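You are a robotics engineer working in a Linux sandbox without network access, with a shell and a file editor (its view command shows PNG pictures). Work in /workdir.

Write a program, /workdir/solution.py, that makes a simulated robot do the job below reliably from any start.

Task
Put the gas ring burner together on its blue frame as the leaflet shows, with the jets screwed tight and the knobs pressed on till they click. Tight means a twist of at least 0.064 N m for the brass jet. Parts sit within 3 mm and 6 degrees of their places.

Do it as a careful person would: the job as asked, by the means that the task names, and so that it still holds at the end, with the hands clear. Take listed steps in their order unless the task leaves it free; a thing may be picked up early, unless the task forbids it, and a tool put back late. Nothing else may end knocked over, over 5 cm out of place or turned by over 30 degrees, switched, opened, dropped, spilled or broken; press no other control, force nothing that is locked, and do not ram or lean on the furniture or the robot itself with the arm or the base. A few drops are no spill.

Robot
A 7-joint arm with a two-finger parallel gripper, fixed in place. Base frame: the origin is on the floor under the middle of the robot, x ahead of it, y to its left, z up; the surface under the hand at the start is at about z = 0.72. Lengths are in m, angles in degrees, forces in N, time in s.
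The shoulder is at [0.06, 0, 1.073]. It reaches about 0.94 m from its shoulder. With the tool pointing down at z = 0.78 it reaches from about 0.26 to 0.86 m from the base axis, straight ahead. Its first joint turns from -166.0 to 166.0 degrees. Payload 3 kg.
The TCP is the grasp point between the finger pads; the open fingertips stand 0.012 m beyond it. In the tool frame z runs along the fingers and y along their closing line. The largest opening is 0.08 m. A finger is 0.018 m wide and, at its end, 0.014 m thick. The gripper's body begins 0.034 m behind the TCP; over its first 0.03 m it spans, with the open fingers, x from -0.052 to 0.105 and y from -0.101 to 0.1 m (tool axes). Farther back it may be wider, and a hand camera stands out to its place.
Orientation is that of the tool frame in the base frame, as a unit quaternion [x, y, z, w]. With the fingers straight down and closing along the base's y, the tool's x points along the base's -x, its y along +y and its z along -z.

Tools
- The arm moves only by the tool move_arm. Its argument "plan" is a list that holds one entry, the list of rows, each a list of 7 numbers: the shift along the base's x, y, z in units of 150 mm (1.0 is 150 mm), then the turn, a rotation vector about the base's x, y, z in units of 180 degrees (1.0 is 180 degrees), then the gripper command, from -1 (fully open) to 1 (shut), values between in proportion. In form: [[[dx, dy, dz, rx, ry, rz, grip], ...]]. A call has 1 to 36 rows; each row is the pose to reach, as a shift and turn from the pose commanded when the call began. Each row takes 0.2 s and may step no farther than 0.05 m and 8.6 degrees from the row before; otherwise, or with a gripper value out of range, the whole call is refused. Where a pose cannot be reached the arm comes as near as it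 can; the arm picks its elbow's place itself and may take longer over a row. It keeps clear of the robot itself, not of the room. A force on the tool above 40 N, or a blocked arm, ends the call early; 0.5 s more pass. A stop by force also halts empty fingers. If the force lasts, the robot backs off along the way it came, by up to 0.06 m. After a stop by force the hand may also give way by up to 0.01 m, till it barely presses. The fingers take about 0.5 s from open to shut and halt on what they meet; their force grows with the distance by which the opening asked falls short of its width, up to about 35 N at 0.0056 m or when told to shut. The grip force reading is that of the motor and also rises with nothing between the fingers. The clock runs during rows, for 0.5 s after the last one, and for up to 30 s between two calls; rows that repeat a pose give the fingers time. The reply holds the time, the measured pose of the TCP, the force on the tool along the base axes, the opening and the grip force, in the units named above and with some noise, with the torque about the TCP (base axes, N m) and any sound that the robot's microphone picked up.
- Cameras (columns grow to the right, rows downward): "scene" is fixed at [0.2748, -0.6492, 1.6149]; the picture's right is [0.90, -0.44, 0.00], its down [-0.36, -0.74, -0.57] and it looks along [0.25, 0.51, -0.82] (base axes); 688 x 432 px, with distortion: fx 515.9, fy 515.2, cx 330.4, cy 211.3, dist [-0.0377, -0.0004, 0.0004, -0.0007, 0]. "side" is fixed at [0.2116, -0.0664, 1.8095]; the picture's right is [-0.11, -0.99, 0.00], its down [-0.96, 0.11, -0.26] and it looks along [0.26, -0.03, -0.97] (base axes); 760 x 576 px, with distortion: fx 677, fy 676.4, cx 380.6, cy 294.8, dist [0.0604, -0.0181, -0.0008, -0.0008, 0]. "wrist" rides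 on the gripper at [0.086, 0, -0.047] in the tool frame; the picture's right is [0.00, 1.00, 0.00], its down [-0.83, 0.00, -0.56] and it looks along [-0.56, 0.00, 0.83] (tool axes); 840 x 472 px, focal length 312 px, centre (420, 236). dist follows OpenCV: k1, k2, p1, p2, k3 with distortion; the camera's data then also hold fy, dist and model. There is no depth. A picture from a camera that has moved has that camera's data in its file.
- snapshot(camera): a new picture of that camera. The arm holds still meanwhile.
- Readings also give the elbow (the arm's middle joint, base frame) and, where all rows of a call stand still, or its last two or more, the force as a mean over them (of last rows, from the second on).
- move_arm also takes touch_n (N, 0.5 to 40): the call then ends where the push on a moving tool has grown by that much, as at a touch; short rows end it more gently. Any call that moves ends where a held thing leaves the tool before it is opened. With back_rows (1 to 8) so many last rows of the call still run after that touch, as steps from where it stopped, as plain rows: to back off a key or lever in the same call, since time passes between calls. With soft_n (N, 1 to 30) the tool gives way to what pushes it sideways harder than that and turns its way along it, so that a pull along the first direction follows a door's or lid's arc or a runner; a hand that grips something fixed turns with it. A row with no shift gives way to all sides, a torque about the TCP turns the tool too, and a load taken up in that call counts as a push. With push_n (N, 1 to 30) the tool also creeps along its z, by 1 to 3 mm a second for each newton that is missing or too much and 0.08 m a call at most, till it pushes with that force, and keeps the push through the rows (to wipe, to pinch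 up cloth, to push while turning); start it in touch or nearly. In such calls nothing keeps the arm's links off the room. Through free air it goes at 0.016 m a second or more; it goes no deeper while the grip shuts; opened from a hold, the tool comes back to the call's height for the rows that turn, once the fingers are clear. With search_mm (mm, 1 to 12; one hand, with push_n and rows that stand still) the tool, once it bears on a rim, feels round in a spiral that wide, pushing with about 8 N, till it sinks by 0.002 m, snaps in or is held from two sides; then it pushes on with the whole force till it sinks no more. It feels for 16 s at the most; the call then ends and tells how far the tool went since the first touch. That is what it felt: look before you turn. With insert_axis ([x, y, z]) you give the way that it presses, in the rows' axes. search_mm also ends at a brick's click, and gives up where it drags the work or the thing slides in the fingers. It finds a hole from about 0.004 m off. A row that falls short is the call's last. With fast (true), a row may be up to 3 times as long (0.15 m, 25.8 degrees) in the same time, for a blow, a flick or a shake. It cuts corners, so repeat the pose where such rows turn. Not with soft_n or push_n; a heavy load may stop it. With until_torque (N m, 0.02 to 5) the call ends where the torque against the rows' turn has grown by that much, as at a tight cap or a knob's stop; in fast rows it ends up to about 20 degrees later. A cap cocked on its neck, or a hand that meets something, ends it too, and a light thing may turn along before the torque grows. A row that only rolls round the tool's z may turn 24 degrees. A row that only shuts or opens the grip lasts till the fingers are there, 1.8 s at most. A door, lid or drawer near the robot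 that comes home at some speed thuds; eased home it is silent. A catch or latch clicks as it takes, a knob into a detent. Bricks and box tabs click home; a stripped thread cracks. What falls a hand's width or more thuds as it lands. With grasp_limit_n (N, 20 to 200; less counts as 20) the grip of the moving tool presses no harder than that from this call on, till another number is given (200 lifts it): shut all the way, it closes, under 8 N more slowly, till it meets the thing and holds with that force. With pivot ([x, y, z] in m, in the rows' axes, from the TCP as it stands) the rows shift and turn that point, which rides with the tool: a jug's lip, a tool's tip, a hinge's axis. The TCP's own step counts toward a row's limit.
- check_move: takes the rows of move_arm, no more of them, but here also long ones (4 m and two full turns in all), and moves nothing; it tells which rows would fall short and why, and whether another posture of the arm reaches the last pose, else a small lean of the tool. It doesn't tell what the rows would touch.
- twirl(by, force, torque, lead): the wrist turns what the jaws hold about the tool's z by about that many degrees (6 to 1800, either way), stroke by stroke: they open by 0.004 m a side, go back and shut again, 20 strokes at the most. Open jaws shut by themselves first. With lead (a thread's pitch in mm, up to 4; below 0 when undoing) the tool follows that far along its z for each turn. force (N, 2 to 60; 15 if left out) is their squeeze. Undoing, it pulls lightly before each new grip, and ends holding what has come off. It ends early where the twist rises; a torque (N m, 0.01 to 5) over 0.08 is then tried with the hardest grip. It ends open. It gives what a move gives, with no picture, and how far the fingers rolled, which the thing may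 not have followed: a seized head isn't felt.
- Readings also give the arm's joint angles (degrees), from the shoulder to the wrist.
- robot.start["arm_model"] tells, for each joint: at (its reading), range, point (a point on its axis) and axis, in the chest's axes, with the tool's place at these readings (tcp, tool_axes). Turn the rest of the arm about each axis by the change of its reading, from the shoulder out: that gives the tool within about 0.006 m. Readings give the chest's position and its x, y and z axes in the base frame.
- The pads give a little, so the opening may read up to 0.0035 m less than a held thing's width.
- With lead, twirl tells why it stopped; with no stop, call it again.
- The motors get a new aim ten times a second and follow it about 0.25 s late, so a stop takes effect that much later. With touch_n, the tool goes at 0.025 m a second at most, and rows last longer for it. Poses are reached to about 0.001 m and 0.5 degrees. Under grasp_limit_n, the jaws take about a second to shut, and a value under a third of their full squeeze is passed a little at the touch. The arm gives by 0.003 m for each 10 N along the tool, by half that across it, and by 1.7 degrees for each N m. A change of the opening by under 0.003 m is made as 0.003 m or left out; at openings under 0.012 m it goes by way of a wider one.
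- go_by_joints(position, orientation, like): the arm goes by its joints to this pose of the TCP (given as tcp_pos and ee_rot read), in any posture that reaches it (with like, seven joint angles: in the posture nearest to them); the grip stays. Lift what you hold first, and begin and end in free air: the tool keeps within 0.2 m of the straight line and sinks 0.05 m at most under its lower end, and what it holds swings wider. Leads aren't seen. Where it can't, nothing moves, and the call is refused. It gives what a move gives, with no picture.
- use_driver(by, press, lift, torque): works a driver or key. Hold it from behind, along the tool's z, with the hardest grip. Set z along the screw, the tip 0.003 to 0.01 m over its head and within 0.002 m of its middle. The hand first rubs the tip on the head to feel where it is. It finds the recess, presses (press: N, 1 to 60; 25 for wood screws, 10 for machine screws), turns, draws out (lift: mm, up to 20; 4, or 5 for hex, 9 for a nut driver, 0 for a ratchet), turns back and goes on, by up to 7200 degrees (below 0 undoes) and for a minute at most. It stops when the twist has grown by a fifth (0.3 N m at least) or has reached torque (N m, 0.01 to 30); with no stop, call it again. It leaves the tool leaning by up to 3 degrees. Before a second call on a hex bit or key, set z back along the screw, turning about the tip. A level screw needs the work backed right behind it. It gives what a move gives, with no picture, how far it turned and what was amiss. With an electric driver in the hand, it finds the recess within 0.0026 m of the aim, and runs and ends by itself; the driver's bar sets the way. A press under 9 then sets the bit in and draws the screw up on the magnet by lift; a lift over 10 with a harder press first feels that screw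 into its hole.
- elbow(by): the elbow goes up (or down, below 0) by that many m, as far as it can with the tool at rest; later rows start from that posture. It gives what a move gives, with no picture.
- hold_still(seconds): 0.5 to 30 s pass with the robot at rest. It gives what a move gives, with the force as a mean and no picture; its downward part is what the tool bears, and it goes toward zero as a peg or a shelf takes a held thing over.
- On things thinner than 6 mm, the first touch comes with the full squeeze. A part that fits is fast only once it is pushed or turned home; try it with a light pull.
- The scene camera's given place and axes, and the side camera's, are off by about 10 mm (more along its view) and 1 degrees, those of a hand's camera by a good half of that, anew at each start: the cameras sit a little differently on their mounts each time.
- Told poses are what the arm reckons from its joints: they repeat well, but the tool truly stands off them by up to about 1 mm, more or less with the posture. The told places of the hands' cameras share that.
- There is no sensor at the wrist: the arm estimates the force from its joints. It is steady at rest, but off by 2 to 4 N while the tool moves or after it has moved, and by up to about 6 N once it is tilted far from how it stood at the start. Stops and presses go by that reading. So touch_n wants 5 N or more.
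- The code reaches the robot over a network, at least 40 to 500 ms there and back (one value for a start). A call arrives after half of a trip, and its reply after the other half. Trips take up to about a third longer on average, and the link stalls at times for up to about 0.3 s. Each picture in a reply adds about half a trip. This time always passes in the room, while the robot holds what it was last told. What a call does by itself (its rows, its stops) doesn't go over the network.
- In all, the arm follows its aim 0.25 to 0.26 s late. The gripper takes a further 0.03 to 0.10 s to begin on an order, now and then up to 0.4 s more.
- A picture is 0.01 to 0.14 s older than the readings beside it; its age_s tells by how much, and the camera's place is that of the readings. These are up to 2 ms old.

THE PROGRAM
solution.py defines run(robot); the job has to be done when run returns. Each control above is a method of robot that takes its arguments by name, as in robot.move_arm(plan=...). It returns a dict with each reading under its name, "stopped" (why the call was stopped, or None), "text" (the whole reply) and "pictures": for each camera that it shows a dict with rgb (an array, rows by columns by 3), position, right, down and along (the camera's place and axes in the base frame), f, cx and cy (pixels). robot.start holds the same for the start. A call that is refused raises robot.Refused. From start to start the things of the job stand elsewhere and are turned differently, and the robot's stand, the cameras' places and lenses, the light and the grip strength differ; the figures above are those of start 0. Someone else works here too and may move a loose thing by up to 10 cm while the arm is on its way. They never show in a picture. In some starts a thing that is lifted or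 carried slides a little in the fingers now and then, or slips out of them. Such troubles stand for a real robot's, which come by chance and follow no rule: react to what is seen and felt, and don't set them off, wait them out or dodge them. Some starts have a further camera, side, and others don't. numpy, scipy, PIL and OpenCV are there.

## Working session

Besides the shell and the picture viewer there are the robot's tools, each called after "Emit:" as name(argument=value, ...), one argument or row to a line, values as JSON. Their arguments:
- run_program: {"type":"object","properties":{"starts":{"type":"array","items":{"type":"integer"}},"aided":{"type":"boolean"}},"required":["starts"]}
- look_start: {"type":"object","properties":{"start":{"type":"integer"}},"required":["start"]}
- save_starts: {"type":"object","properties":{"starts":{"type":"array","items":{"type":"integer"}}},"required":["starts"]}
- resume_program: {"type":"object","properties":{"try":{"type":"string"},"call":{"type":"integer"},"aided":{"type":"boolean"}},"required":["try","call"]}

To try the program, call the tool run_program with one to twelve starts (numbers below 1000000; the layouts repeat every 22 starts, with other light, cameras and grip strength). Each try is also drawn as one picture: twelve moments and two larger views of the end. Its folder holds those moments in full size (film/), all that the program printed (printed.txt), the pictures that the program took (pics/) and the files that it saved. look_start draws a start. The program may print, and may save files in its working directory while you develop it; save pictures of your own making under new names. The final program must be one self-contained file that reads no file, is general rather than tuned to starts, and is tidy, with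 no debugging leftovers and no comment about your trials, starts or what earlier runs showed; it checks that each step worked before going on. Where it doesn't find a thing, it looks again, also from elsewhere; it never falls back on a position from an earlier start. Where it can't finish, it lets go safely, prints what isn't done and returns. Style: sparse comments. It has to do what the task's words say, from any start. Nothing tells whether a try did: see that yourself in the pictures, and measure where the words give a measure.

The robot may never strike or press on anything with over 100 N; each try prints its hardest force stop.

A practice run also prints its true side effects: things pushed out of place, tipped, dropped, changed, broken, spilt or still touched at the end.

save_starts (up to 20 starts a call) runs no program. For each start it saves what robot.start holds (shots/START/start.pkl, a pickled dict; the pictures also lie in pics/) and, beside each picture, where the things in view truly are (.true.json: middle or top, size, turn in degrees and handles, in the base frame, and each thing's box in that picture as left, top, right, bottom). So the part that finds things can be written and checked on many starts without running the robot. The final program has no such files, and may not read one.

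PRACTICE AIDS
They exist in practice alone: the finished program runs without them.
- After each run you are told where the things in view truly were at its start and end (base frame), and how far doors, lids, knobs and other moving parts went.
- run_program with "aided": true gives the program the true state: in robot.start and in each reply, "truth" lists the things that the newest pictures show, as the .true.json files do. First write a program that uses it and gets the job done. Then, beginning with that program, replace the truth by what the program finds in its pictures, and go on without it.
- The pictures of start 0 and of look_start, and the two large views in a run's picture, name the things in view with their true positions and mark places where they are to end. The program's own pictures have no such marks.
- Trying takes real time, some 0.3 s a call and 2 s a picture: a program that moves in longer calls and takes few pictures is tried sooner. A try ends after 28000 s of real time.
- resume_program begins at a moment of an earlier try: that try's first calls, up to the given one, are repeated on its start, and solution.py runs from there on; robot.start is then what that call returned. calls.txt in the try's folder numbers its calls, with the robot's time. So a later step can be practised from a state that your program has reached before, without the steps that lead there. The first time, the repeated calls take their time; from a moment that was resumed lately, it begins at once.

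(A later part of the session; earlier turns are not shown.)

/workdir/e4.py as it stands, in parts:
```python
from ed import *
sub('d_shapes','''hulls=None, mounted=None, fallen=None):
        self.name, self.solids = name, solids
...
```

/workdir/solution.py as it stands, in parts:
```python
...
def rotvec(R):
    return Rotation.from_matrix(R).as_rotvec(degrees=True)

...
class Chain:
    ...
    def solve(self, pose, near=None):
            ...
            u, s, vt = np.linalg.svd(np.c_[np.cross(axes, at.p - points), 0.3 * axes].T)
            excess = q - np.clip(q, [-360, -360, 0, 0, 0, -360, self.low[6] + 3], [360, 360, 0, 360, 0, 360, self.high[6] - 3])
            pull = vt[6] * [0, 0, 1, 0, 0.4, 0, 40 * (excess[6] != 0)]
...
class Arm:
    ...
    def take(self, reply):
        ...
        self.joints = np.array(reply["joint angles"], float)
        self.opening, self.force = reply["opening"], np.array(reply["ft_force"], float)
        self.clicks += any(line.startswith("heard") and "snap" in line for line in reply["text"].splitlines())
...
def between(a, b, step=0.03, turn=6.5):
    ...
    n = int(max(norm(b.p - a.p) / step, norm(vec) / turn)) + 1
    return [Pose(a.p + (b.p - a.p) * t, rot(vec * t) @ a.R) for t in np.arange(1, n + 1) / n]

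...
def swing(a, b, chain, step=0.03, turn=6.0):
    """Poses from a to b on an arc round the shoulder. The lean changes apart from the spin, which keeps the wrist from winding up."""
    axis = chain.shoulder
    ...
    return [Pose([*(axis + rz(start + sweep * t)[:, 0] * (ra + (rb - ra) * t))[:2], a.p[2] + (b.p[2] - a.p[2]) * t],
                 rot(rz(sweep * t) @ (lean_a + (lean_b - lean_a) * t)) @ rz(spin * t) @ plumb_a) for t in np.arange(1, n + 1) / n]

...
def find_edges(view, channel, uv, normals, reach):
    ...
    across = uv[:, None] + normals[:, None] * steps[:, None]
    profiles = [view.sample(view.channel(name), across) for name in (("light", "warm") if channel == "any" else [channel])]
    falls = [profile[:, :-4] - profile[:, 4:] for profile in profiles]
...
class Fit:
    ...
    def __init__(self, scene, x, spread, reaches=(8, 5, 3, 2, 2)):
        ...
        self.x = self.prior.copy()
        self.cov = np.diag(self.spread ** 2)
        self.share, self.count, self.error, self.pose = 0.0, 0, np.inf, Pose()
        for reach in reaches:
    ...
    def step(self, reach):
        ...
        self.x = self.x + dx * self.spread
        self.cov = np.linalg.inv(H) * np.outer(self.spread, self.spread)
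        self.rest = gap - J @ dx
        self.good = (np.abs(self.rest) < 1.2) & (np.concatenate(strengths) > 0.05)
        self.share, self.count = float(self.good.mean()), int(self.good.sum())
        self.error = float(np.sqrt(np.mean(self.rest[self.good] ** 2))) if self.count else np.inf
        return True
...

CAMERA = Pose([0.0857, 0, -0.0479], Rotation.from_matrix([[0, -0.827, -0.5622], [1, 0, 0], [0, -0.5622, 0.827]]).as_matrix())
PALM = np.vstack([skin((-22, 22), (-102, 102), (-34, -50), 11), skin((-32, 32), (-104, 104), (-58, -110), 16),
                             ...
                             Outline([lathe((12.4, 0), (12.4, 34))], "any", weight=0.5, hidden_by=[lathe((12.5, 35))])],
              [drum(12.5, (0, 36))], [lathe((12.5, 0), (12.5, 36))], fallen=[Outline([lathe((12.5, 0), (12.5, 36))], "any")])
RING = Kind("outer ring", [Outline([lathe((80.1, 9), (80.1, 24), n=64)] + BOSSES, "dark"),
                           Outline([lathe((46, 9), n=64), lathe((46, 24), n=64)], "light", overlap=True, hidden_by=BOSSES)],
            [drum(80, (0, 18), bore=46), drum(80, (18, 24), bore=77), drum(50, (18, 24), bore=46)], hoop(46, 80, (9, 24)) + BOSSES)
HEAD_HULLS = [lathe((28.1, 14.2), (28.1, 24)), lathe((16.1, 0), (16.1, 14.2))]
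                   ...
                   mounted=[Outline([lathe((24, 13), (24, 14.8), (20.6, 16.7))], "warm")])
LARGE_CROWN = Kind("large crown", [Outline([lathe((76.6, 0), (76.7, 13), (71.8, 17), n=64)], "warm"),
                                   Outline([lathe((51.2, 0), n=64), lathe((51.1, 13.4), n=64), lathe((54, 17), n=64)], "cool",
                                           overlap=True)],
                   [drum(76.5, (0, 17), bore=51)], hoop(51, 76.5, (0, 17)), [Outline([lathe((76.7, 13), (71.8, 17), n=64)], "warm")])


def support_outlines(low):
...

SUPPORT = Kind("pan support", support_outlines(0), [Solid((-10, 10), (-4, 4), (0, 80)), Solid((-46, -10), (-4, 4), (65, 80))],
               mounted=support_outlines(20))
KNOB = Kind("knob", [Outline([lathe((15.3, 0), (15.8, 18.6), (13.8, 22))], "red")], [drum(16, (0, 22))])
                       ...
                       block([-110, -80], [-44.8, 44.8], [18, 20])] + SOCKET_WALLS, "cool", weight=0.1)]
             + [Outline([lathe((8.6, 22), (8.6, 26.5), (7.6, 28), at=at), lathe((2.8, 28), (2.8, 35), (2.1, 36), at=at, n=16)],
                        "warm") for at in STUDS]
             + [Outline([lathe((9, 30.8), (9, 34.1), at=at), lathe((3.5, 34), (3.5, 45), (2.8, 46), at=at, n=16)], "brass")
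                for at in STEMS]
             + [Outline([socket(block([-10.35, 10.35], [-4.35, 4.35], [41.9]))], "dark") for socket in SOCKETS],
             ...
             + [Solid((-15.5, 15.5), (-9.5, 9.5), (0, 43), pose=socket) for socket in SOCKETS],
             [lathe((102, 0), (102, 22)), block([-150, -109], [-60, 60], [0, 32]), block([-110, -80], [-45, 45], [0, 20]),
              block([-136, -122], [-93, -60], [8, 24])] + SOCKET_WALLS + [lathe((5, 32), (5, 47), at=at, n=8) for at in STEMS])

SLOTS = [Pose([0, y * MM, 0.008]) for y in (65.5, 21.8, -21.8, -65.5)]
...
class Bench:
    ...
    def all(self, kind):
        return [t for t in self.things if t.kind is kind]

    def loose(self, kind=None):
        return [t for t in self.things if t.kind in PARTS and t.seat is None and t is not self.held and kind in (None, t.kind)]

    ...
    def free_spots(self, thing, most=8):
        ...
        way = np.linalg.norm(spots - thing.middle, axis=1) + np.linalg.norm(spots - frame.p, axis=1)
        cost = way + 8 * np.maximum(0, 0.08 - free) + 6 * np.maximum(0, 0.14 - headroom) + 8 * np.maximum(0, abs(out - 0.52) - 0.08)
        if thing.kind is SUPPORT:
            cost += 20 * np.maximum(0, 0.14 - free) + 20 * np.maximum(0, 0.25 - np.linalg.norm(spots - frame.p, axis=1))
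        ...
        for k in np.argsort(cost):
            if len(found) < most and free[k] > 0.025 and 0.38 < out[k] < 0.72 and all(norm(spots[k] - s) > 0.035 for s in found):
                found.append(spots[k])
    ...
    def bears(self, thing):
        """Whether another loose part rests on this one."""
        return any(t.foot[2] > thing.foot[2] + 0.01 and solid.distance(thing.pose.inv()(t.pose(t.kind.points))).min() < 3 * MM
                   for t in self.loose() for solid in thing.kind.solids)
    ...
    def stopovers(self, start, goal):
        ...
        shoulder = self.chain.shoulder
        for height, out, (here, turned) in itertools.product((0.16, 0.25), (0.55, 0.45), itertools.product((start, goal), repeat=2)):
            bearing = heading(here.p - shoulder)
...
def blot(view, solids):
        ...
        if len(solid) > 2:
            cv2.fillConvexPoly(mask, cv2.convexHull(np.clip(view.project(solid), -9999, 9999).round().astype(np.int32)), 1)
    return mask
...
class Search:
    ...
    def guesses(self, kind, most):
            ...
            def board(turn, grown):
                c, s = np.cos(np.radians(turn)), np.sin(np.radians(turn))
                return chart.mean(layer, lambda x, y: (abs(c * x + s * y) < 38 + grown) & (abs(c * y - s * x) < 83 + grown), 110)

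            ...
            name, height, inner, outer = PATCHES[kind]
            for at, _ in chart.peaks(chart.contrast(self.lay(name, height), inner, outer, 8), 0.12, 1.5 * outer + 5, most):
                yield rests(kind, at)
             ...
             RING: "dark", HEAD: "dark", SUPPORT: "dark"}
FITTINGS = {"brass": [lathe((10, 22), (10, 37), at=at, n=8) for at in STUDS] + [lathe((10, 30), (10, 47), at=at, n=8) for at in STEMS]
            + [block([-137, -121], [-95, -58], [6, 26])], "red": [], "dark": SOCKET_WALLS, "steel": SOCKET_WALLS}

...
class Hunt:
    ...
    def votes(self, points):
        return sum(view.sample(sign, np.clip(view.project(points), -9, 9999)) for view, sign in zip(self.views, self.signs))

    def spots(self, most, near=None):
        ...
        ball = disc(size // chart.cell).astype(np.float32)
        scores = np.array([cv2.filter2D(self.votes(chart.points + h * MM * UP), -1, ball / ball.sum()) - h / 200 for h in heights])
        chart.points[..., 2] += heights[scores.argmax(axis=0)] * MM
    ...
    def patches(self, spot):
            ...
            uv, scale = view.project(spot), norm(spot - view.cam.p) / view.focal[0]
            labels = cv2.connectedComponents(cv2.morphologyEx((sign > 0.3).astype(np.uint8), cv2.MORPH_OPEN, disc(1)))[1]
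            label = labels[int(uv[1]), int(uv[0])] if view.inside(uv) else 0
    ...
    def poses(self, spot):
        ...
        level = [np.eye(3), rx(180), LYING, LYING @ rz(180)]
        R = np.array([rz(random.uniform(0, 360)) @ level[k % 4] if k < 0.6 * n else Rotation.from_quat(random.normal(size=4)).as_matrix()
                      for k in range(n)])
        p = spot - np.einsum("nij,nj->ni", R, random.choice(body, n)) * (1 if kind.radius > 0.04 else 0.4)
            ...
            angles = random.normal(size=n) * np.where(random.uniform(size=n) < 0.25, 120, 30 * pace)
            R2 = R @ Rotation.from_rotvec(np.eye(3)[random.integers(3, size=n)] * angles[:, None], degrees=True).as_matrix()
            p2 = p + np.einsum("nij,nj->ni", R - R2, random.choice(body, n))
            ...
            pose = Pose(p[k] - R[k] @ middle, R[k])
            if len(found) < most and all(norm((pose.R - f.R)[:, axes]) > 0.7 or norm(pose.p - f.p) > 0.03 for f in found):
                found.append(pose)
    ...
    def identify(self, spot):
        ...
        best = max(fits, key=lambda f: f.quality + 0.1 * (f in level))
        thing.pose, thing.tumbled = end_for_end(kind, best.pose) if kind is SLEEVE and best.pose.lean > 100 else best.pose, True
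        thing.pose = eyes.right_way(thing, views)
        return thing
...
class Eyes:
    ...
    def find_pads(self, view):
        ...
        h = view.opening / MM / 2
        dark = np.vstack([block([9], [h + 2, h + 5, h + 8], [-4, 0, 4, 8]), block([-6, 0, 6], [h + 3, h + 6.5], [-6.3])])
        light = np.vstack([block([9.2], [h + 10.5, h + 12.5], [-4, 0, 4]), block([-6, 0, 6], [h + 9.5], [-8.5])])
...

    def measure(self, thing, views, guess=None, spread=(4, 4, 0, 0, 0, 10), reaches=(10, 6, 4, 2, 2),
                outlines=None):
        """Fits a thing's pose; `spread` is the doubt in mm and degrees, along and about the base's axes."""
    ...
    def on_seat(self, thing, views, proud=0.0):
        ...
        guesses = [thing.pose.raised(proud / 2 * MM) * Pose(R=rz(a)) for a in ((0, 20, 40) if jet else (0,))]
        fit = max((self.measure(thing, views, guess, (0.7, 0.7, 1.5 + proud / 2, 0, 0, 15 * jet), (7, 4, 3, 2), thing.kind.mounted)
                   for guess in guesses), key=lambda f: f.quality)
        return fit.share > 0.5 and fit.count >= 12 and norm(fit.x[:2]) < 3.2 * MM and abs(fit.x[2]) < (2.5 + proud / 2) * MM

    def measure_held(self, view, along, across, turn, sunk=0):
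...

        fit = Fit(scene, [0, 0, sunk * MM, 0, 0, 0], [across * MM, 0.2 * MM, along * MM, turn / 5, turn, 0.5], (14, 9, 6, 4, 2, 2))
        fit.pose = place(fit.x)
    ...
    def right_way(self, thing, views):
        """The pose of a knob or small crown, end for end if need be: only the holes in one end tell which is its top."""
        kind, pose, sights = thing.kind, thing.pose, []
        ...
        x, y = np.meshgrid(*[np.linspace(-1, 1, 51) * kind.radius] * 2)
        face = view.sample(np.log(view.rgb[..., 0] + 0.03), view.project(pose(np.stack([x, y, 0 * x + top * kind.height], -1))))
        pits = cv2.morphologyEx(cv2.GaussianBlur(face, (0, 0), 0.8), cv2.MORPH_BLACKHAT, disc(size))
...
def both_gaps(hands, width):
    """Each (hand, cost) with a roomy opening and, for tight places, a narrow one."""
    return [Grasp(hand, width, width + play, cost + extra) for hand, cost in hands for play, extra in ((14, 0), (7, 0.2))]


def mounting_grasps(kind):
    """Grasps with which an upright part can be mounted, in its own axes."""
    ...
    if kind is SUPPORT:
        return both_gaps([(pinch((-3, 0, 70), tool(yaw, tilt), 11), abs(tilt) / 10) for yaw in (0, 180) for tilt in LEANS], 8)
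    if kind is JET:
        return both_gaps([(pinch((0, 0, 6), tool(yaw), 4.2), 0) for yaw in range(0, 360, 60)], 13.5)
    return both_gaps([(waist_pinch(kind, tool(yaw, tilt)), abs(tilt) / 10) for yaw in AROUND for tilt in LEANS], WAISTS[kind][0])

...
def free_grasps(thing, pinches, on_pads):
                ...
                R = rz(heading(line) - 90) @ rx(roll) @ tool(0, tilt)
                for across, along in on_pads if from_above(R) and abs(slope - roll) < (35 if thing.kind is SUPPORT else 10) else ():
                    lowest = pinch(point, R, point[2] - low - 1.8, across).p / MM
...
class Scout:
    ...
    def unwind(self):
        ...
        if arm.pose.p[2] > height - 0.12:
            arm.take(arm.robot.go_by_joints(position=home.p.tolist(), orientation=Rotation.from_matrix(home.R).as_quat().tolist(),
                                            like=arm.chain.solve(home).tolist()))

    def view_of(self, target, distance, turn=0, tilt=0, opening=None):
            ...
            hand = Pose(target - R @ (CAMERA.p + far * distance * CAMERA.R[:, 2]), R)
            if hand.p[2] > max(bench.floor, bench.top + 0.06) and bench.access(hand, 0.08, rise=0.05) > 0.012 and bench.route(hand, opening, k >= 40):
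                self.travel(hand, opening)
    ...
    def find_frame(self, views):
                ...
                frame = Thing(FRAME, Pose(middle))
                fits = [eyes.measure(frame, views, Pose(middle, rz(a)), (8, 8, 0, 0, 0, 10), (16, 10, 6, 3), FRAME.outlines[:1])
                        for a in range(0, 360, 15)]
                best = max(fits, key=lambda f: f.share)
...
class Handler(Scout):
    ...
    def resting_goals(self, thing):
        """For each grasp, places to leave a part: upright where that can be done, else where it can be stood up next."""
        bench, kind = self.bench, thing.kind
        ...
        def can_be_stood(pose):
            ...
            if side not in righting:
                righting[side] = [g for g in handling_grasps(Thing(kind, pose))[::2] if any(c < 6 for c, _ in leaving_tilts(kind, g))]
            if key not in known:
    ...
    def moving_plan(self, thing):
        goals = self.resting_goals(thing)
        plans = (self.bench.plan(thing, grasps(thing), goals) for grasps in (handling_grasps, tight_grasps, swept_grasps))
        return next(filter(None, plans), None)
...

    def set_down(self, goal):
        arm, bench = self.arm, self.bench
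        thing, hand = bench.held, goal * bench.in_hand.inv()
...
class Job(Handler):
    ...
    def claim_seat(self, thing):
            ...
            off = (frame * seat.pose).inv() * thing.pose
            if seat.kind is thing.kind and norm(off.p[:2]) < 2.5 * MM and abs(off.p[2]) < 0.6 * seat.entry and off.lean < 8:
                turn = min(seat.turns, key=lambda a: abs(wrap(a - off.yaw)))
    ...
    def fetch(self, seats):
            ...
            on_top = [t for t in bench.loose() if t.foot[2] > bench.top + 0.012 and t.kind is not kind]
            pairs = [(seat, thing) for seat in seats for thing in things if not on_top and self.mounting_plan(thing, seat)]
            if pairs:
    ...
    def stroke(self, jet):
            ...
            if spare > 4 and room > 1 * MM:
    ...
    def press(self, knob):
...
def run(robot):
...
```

```bash
cd /workdir; cp solution.py /tmp/before.py; cat > e5.py <<'EOF'
from ed import *
def br(f, left, right, indent):
    sub(f, left+' '+right, left+'\n'+' '*indent+right)
br('b_arm','self.low[6] + 3],','[360, 360, 0, 360, 0, 360',33)
sub('b_arm','''    """Poses from a to b on an arc round the shoulder. The lean changes apart from the spin, which keeps the wrist from winding up."""''',
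'''    """Poses from a to b on an arc round the shoulder; lean and spin change apart, so the wrist does not wind up."""''')
br('b_arm','@ plumb_a)','for t in np.arange(1, n + 1) / n]',12)
sub('c_fit','''    profiles = [view.sample(view.channel(name), across) for name in (("light", "warm") if channel == "any" else [channel])]''',
'''    names = ("light", "warm") if channel == "any" else [channel]
    profiles = [view.sample(view.channel(name), across) for name in names]''')
br('d_shapes','CAMERA = Pose([0.0857, 0, -0.0479],','Rotation.from_matrix',14)
br('d_shapes','[lathe((12.5, 0), (12.5, 36))],','fallen=[',14)
br('d_shapes','"light", overlap=True,','hidden_by=BOSSES)]',35)
br('d_shapes','drum(50, (18, 24), bore=46)],','hoop(46, 80',12)
sub('d_shapes','''LARGE_CROWN = Kind("large crown", [Outline([lathe((76.6, 0), (76.7, 13), (71.8, 17), n=64)], "warm"),
                                   Outline([lathe((51.2, 0), n=64), lathe((51.1, 13.4), n=64), lathe((54, 17), n=64)], "cool",
                                           overlap=True)],
                   [drum(76.5, (0, 17), bore=51)], hoop(51, 76.5, (0, 17)), [Outline([lathe((76.7, 13), (71.8, 17), n=64)], "warm")])''',
'''LARGE_CROWN = Kind("large crown",
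                   [Outline([lathe((76.6, 0), (76.7, 13), (71.8, 17), n=64)], "warm"),
                    Outline([lathe((51.2, 0), n=64), lathe((51.1, 13.4), n=64), lathe((54, 17), n=64)], "cool",
                            overlap=True)],
                   [drum(76.5, (0, 17), bore=51)], hoop(51, 76.5, (0, 17)),
                   mounted=[Outline([lathe((76.7, 13), (71.8, 17), n=64)], "warm")])''')
sub('d_shapes','''support_outlines(0), [Solid((-10, 10), (-4, 4), (0, 80)), Solid((-46, -10), (-4, 4), (65, 80))],
               mounted=''','''support_outlines(0),
               [Solid((-10, 10), (-4, 4), (0, 80)), Solid((-46, -10), (-4, 4), (65, 80))], mounted=''')
sub('d_shapes','''(7.6, 28), at=at), lathe((2.8, 28), (2.8, 35), (2.1, 36), at=at, n=16)],
                        "warm") for''','''(7.6, 28), at=at),
                         lathe((2.8, 28), (2.8, 35), (2.1, 36), at=at, n=16)], "warm") for''')
sub('d_shapes','''(9, 34.1), at=at), lathe((3.5, 34), (3.5, 45), (2.8, 46), at=at, n=16)], "brass")
                for at''','''(9, 34.1), at=at),
                         lathe((3.5, 34), (3.5, 45), (2.8, 46), at=at, n=16)], "brass") for at''')
sub('d_shapes','''[0, 32]), block([-110, -80], [-45, 45], [0, 20]),
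              block([-136, -122], [-93, -60], [8, 24])] + SOCKET_WALLS +''','''[0, 32]),
              block([-110, -80], [-45, 45], [0, 20]), block([-136, -122], [-93, -60], [8, 24])]
             + SOCKET_WALLS +''')
br('e_bench','return [t for t in self.things','if t.kind in PARTS',16)
sub('e_bench','''6 * np.maximum(0, 0.14 - headroom) + 8 * np.max''','''6 * np.maximum(0, 0.14 - headroom)
        cost += 8 * np.max''')
sub('e_bench','''            if len(found) < most and free[k] > 0.025 and 0.38 < out[k] < 0.72 and all(''','''            fit = free[k] > 0.025 and 0.38 < out[k] < 0.72
            if fit and len(found) < most and all(''')
br('e_bench','thing.foot[2] + 0.01','and solid.distance(',19)
sub('e_bench','''        for height, out, (here, turned) in itertools.product((0.16, 0.25), (0.55, 0.45), itertools.product((start, goal), repeat=2)):''',
'''        for height, out, here, turned in itertools.product((0.16, 0.25), (0.55, 0.45), (start, goal), (start, goal)):''')
sub('f2_maps','''            cv2.fillConvexPoly(mask, cv2.convexHull(np.clip(view.project(solid), -9999, 9999).round().astype(np.int32)), 1)''',
'''            corners = np.clip(view.project(solid), -9999, 9999).round().astype(np.int32)
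            cv2.fillConvexPoly(mask, cv2.convexHull(corners), 1)''')
br('f3_search','(abs(c * x + s * y) < 38 + grown)','& (abs(c * y',34)
sub('f3_search','''            for at, _ in chart.peaks(chart.contrast(self.lay(name, height), inner, outer, 8), 0.12, 1.5 * outer + 5, most):''',
'''            contrast = chart.contrast(self.lay(name, height), inner, outer, 8)
            for at, _ in chart.peaks(contrast, 0.12, 1.5 * outer + 5, most):''')
sub('f4_hunt','''for at in STUDS] + [lathe((10, 30), (10, 47), at=at, n=8) for at in STEMS]
            + [block([-137, -121], [-95, -58], [6, 26])], "red"''','''for at in STUDS]
            + [lathe((10, 30), (10, 47), at=at, n=8) for at in STEMS] + [block([-137, -121], [-95, -58], [6, 26])],
            "red"''')
br('f4_hunt','-9, 9999))','for view, sign in zip',19)
br('f4_hunt','ball / ball.sum()) - h / 200','for h in heights',27)
sub('f4_hunt','''            labels = cv2.connectedComponents(cv2.morphologyEx((sign > 0.3).astype(np.uint8), cv2.MORPH_OPEN, disc(1)))[1]''',
'''            mask = cv2.morphologyEx((sign > 0.3).astype(np.uint8), cv2.MORPH_OPEN, disc(1))
            labels = cv2.connectedComponents(mask)[1]''')
sub('f4_hunt','''if k < 0.6 * n else Rotation.from_quat(random.normal(size=4)).as_matrix()
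                      for k''','''if k < 0.6 * n
                      else Rotation.from_quat(random.normal(size=4)).as_matrix() for k''')
sub('f4_hunt','''            R2 = R @ Rotation.from_rotvec(np.eye(3)[random.integers(3, size=n)] * angles[:, None], degrees=True).as_matrix()''',
'''            turns = np.eye(3)[random.integers(3, size=n)] * angles[:, None]
            R2 = R @ Rotation.from_rotvec(turns, degrees=True).as_matrix()''')
sub('f4_hunt','''            if len(found) < most and all(norm((pose.R - f.R)[:, axes]) > 0.7 or norm(pose.p - f.p) > 0.03 for f in found):''',
'''            unlike = all(norm((pose.R - f.R)[:, axes]) > 0.7 or norm(pose.p - f.p) > 0.03 for f in found)
            if unlike and len(found) < most:''')
sub('f4_hunt','''        thing.pose, thing.tumbled = end_for_end(kind, best.pose) if kind is SLEEVE and best.pose.lean > 100 else best.pose, True
        thing.pose = eyes.right_way(thing, views)''','''        thing.pose = end_for_end(kind, best.pose) if kind is SLEEVE and best.pose.lean > 100 else best.pose
        thing.pose, thing.tumbled = eyes.right_way(thing, views), True''')
br('f_eyes','[-4, 0, 4, 8]),','block([-6, 0, 6], [h + 3',26)
sub('f_eyes','''        fit = max((self.measure(thing, views, guess, (0.7, 0.7, 1.5 + proud / 2, 0, 0, 15 * jet), (7, 4, 3, 2), thing.kind.mounted)
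                   for guess in guesses), key=lambda f: f.quality)''','''        spread = 0.7, 0.7, 1.5 + proud / 2, 0, 0, 15 * jet
        fit = max((self.measure(thing, views, guess, spread, (7, 4, 3, 2), thing.kind.mounted) for guess in guesses),
                  key=lambda f: f.quality)''')
sub('f_eyes','''        return fit.share > 0.5 and fit.count >= 12 and norm(fit.x[:2]) < 3.2 * MM and abs(fit.x[2]) < (2.5 + proud / 2) * MM''',
'''        seen = fit.share > 0.5 and fit.count >= 12
        return seen and norm(fit.x[:2]) < 3.2 * MM and abs(fit.x[2]) < (2.5 + proud / 2) * MM''')
br('f_eyes','turn / 5, turn, 0.5],','(14, 9, 6',18)
sub('f_eyes','''"""The pose of a knob or small crown, end for end if need be: only the holes in one end tell which is its top."""''',
'''"""The pose of a knob or small crown, end for end if need be: only its holes tell which end is the top."""''')
br('f_eyes','np.log(view.rgb[..., 0] + 0.03),','view.project(pose(np.stack',27)
br('g_grasps','return [Grasp(hand, width, width + play, cost + extra)','for hand, cost in hands',12)
br('g_grasps','11), abs(tilt) / 10)','for yaw in (0, 180) for tilt in LEANS',26)
br('g_grasps','(waist_pinch(kind, tool(yaw, tilt)), abs(tilt) / 10)','for yaw in AROUND',22)
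sub('g_grasps','''                for across, along in on_pads if from_above(R) and abs(slope - roll) < (35 if thing.kind is SUPPORT else 10) else ():''',
'''                if not from_above(R) or abs(slope - roll) >= (35 if thing.kind is SUPPORT else 10):
                    continue
                for across, along in on_pads:''')
sub('h_survey','''            arm.take(arm.robot.go_by_joints(position=home.p.tolist(), orientation=Rotation.from_matrix(home.R).as_quat().tolist(),
                                            like=''','''            orientation = Rotation.from_matrix(home.R).as_quat().tolist()
            arm.take(arm.robot.go_by_joints(position=home.p.tolist(), orientation=orientation,
                                            like=''')
sub('h_survey','''            if hand.p[2] > max(bench.floor, bench.top + 0.06) and bench.access(hand, 0.08, rise=0.05) > 0.012 and bench.route(hand, opening, k >= 40):''',
'''            high = hand.p[2] > max(bench.floor, bench.top + 0.06)
            if high and bench.access(hand, 0.08, rise=0.05) > 0.012 and bench.route(hand, opening, k >= 40):''')
sub('h_survey','''(16, 10, 6, 3), FRAME.outlines[:1])
                        for a''','''(16, 10, 6, 3),
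                                     FRAME.outlines[:1]) for a''')
sub('i_handle','''"""For each grasp, places to leave a part: upright where that can be done, else where it can be stood up next."""''',
'''"""For each grasp, places to leave a part: upright if that can be done, else where it can be stood up next."""''')
br('i_handle','handling_grasps(Thing(kind, pose))[::2]','if any(c < 6',34)
sub('i_handle','''        plans = (self.bench.plan(thing, grasps(thing), goals) for grasps in (handling_grasps, tight_grasps, swept_grasps))''',
'''        choices = handling_grasps, tight_grasps, swept_grasps
        plans = (self.bench.plan(thing, grasps(thing), goals) for grasps in choices)''')
sub('i_handle','''    def set_down(self, goal):
        arm, bench = self.arm, self.bench''','''    def set_down(self, goal):
        bench = self.bench''')
sub('j_job','''            if seat.kind is thing.kind and norm(off.p[:2]) < 2.5 * MM and abs(off.p[2]) < 0.6 * seat.entry and off.lean < 8:''',
'''            near = norm(off.p[:2]) < 2.5 * MM and abs(off.p[2]) < 0.6 * seat.entry and off.lean < 8
            if near and seat.kind is thing.kind:''')
br('j_job','for seat in seats for thing in things','if not on_top',21)
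br('j_job','yaw + more + 1, 5))','for more in (5, 20))',27)
sub('j_job','''        hands = [Pose(knob.pose([0, 0, KNOB.height + 0.012]), tool(''','''        over = knob.pose([0, 0, KNOB.height + 0.012])
        hands = [Pose(over, tool(''')
sub('j_job','''        print(f"Not finished, as {trouble}. Still to do:", ", ".join(seat.kind.name for seat in SEATS if seat not in done))''',
'''        left = ", ".join(seat.kind.name for seat in SEATS if seat not in done)
        print(f"Not finished, as {trouble}. Still to do: {left or 'the last check'}.")''')
sub('c_fit','''        self.cov = np.diag(self.spread ** 2)
''','')
sub('c_fit','''        self.cov = np.linalg.inv(H) * np.outer(self.spread, self.spread)
''','')
sub('b_arm','''        self.opening, self.force = reply["opening"], np.array(reply["ft_force"], float)''','''        self.opening = reply["opening"]''')
EOF
python e5.py; sed -i "s/, self.arm.force)/)/; s/, arm.force)/)/" src/*.py; grep -n "\.force\|\.cov" src/*.py; python fin.py; python unused.py; awk 'length>120{print NR": "$0}' solution.py; grep -n "def rest" -A2 solution.py; grep -n "\.rest(" solution.py
```

```text
src/f3_search.py:18:        return self.chart.lay(self.views, name, height, [blot(v, known + self.eyes.covers(v)) for v in self.views])
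src/f_eyes.py:72:        covers = [self.covers(v, frame) for v in views]
src/f_eyes.py:93:        covers = [self.covers(v, thing) for v in views]
src/f_eyes.py:152:        for cover in self.covers(view, thing) if seen.any() else []:
src/f_eyes.py:182:            body = blot(view, [pose(h) for h in hoop(45.5, 80.5, (8.5, 24), 32)] + self.covers(view, self.bench.held))
2183 lines; 0 over 120; 0 over 130
unused defs []
unused names ['_']
unused attrs set()
undefined []
214:    def rest(self, seconds=0.5):
215-        self.take(self.robot.hold_still(seconds=seconds))
216-
--
622:def rests(kind, at):
623-    """The poses in which a part may be found with its middle over a point."""
624-    if kind is JET:
--
1829:    def resting_goals(self, thing):
1830-        """For each grasp, places to leave a part: upright if that can be done, else where it can be stood up next."""
1831-        bench, kind = self.bench, thing.kind
```

```bash
cd /workdir; cat > e6.py <<'EOF'
from ed import *
sub('b_arm','''

    def rest(self, seconds=0.5):
        self.take(self.robot.hold_still(seconds=seconds))
''','\n')
sub('c_fit','''        self.rest = gap - J @ dx
        self.good = (np.abs(self.rest) < 1.2) & (np.concatenate(strengths) > 0.05)
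        self.share, self.count = float(self.good.mean()), int(self.good.sum())
        self.error = float(np.sqrt(np.mean(self.rest[self.good] ** 2))) if self.count else np.inf''','''        rest = gap - J @ dx
        good = (np.abs(rest) < 1.2) & (np.concatenate(strengths) > 0.05)
        self.share, self.count = float(good.mean()), int(good.sum())
        self.error = float(np.sqrt(np.mean(rest[good] ** 2))) if self.count else np.inf''')
sub('f_eyes','''spread=(4, 4, 0, 0, 0, 10), reaches=(10, 6, 4, 2, 2),
                outlines=None):''','''spread=(4, 4, 0, 0, 0, 10), reaches=(10, 6, 4, 2, 2), outlines=None):''')
EOF
python e6.py; grep -n "\.good\|\.rest\b" src/*.py; python fin.py; python unused.py; sed -n 205,220p solution.py; tail -22 solution.py; grep -n "#" solution.py; cp -r src src_v6
```

```text
2179 lines; 0 over 120; 0 over 130
unused defs []
unused names ['_']
unused attrs set()
undefined []
        return self.follow(between(self.pose, goal, step), **options)

    def shift(self, d, step=0.03, **options):
        return self.line(self.pose.shifted(d), step, **options)

    def jaws(self, opening, **options):
        self.grip = 1 - opening / 0.04
        return self.rows([(np.zeros(3), np.zeros(3))], **options)


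def between(a, b, step=0.03, turn=6.5):
    """Evenly spaced poses on the straight way from a to b, without a."""
    vec = rotvec(b.R @ a.R.T)
    n = int(max(norm(b.p - a.p) / step, norm(vec) / turn)) + 1
    return [Pose(a.p + (b.p - a.p) * t, rot(vec * t) @ a.R) for t in np.arange(1, n + 1) / n]

        arm = self.arm
        with contextlib.suppress(Trouble, arm.robot.Refused):
            if self.holding():
                self.put_aside()
        if self.holding():
            arm.line(Pose(np.r_[arm.pose.p[:2], self.bench.top], arm.pose.R), touch_n=7)
            self.release()
        arm.shift(0.08 * UP)


def run(robot):
    job = Job(robot)
    try:
        views = job.get_bearings()
        job.find_parts(views)
        job.assemble()
        print("The burner is assembled.")
    except (Trouble, robot.Refused) as trouble:
        job.let_go()
        done = [thing.seat for thing in job.bench.mounted() if thing.done]
        left = ", ".join(seat.kind.name for seat in SEATS if seat not in done)
        print(f"Not finished, as {trouble}. Still to do: {left or 'the last check'}.")
106:# ---------------------------------------------------------------- the arm
245:# ---------------------------------------------------------------- pictures and outline fitting
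439:# ---------------------------------------------------------------- shapes, in mm
584:# The bench, in the axes of the frame as it is found: where the job's parts may lie, and what is to be left alone.
648:# ---------------------------------------------------------------- what stands where, and ways round it
889:# ---------------------------------------------------------------- searching the worktop
983:# Material, height, inner and outer radius of the patch that gives a part away.
1209:# ---------------------------------------------------------------- measuring with the wrist camera
1211:# The end that has holes (True for the top), the share of the radius that they lie within, their size and darkness.
1430:# ---------------------------------------------------------------- ways to hold the parts
1434:# For an upright part: its width, and the height of the fingertips over its foot.
1436:# For a fallen part: widths, and the heights at which it has them.
1438:# The lean from which a part still rights itself.
1596:# ---------------------------------------------------------------- getting about and finding things
1706:# ---------------------------------------------------------------- taking parts up and setting them down
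1894:# ---------------------------------------------------------------- the job
1898:# A part that is held by its rim would tip if it were rubbed into place, so it is tried at spots round about.
```

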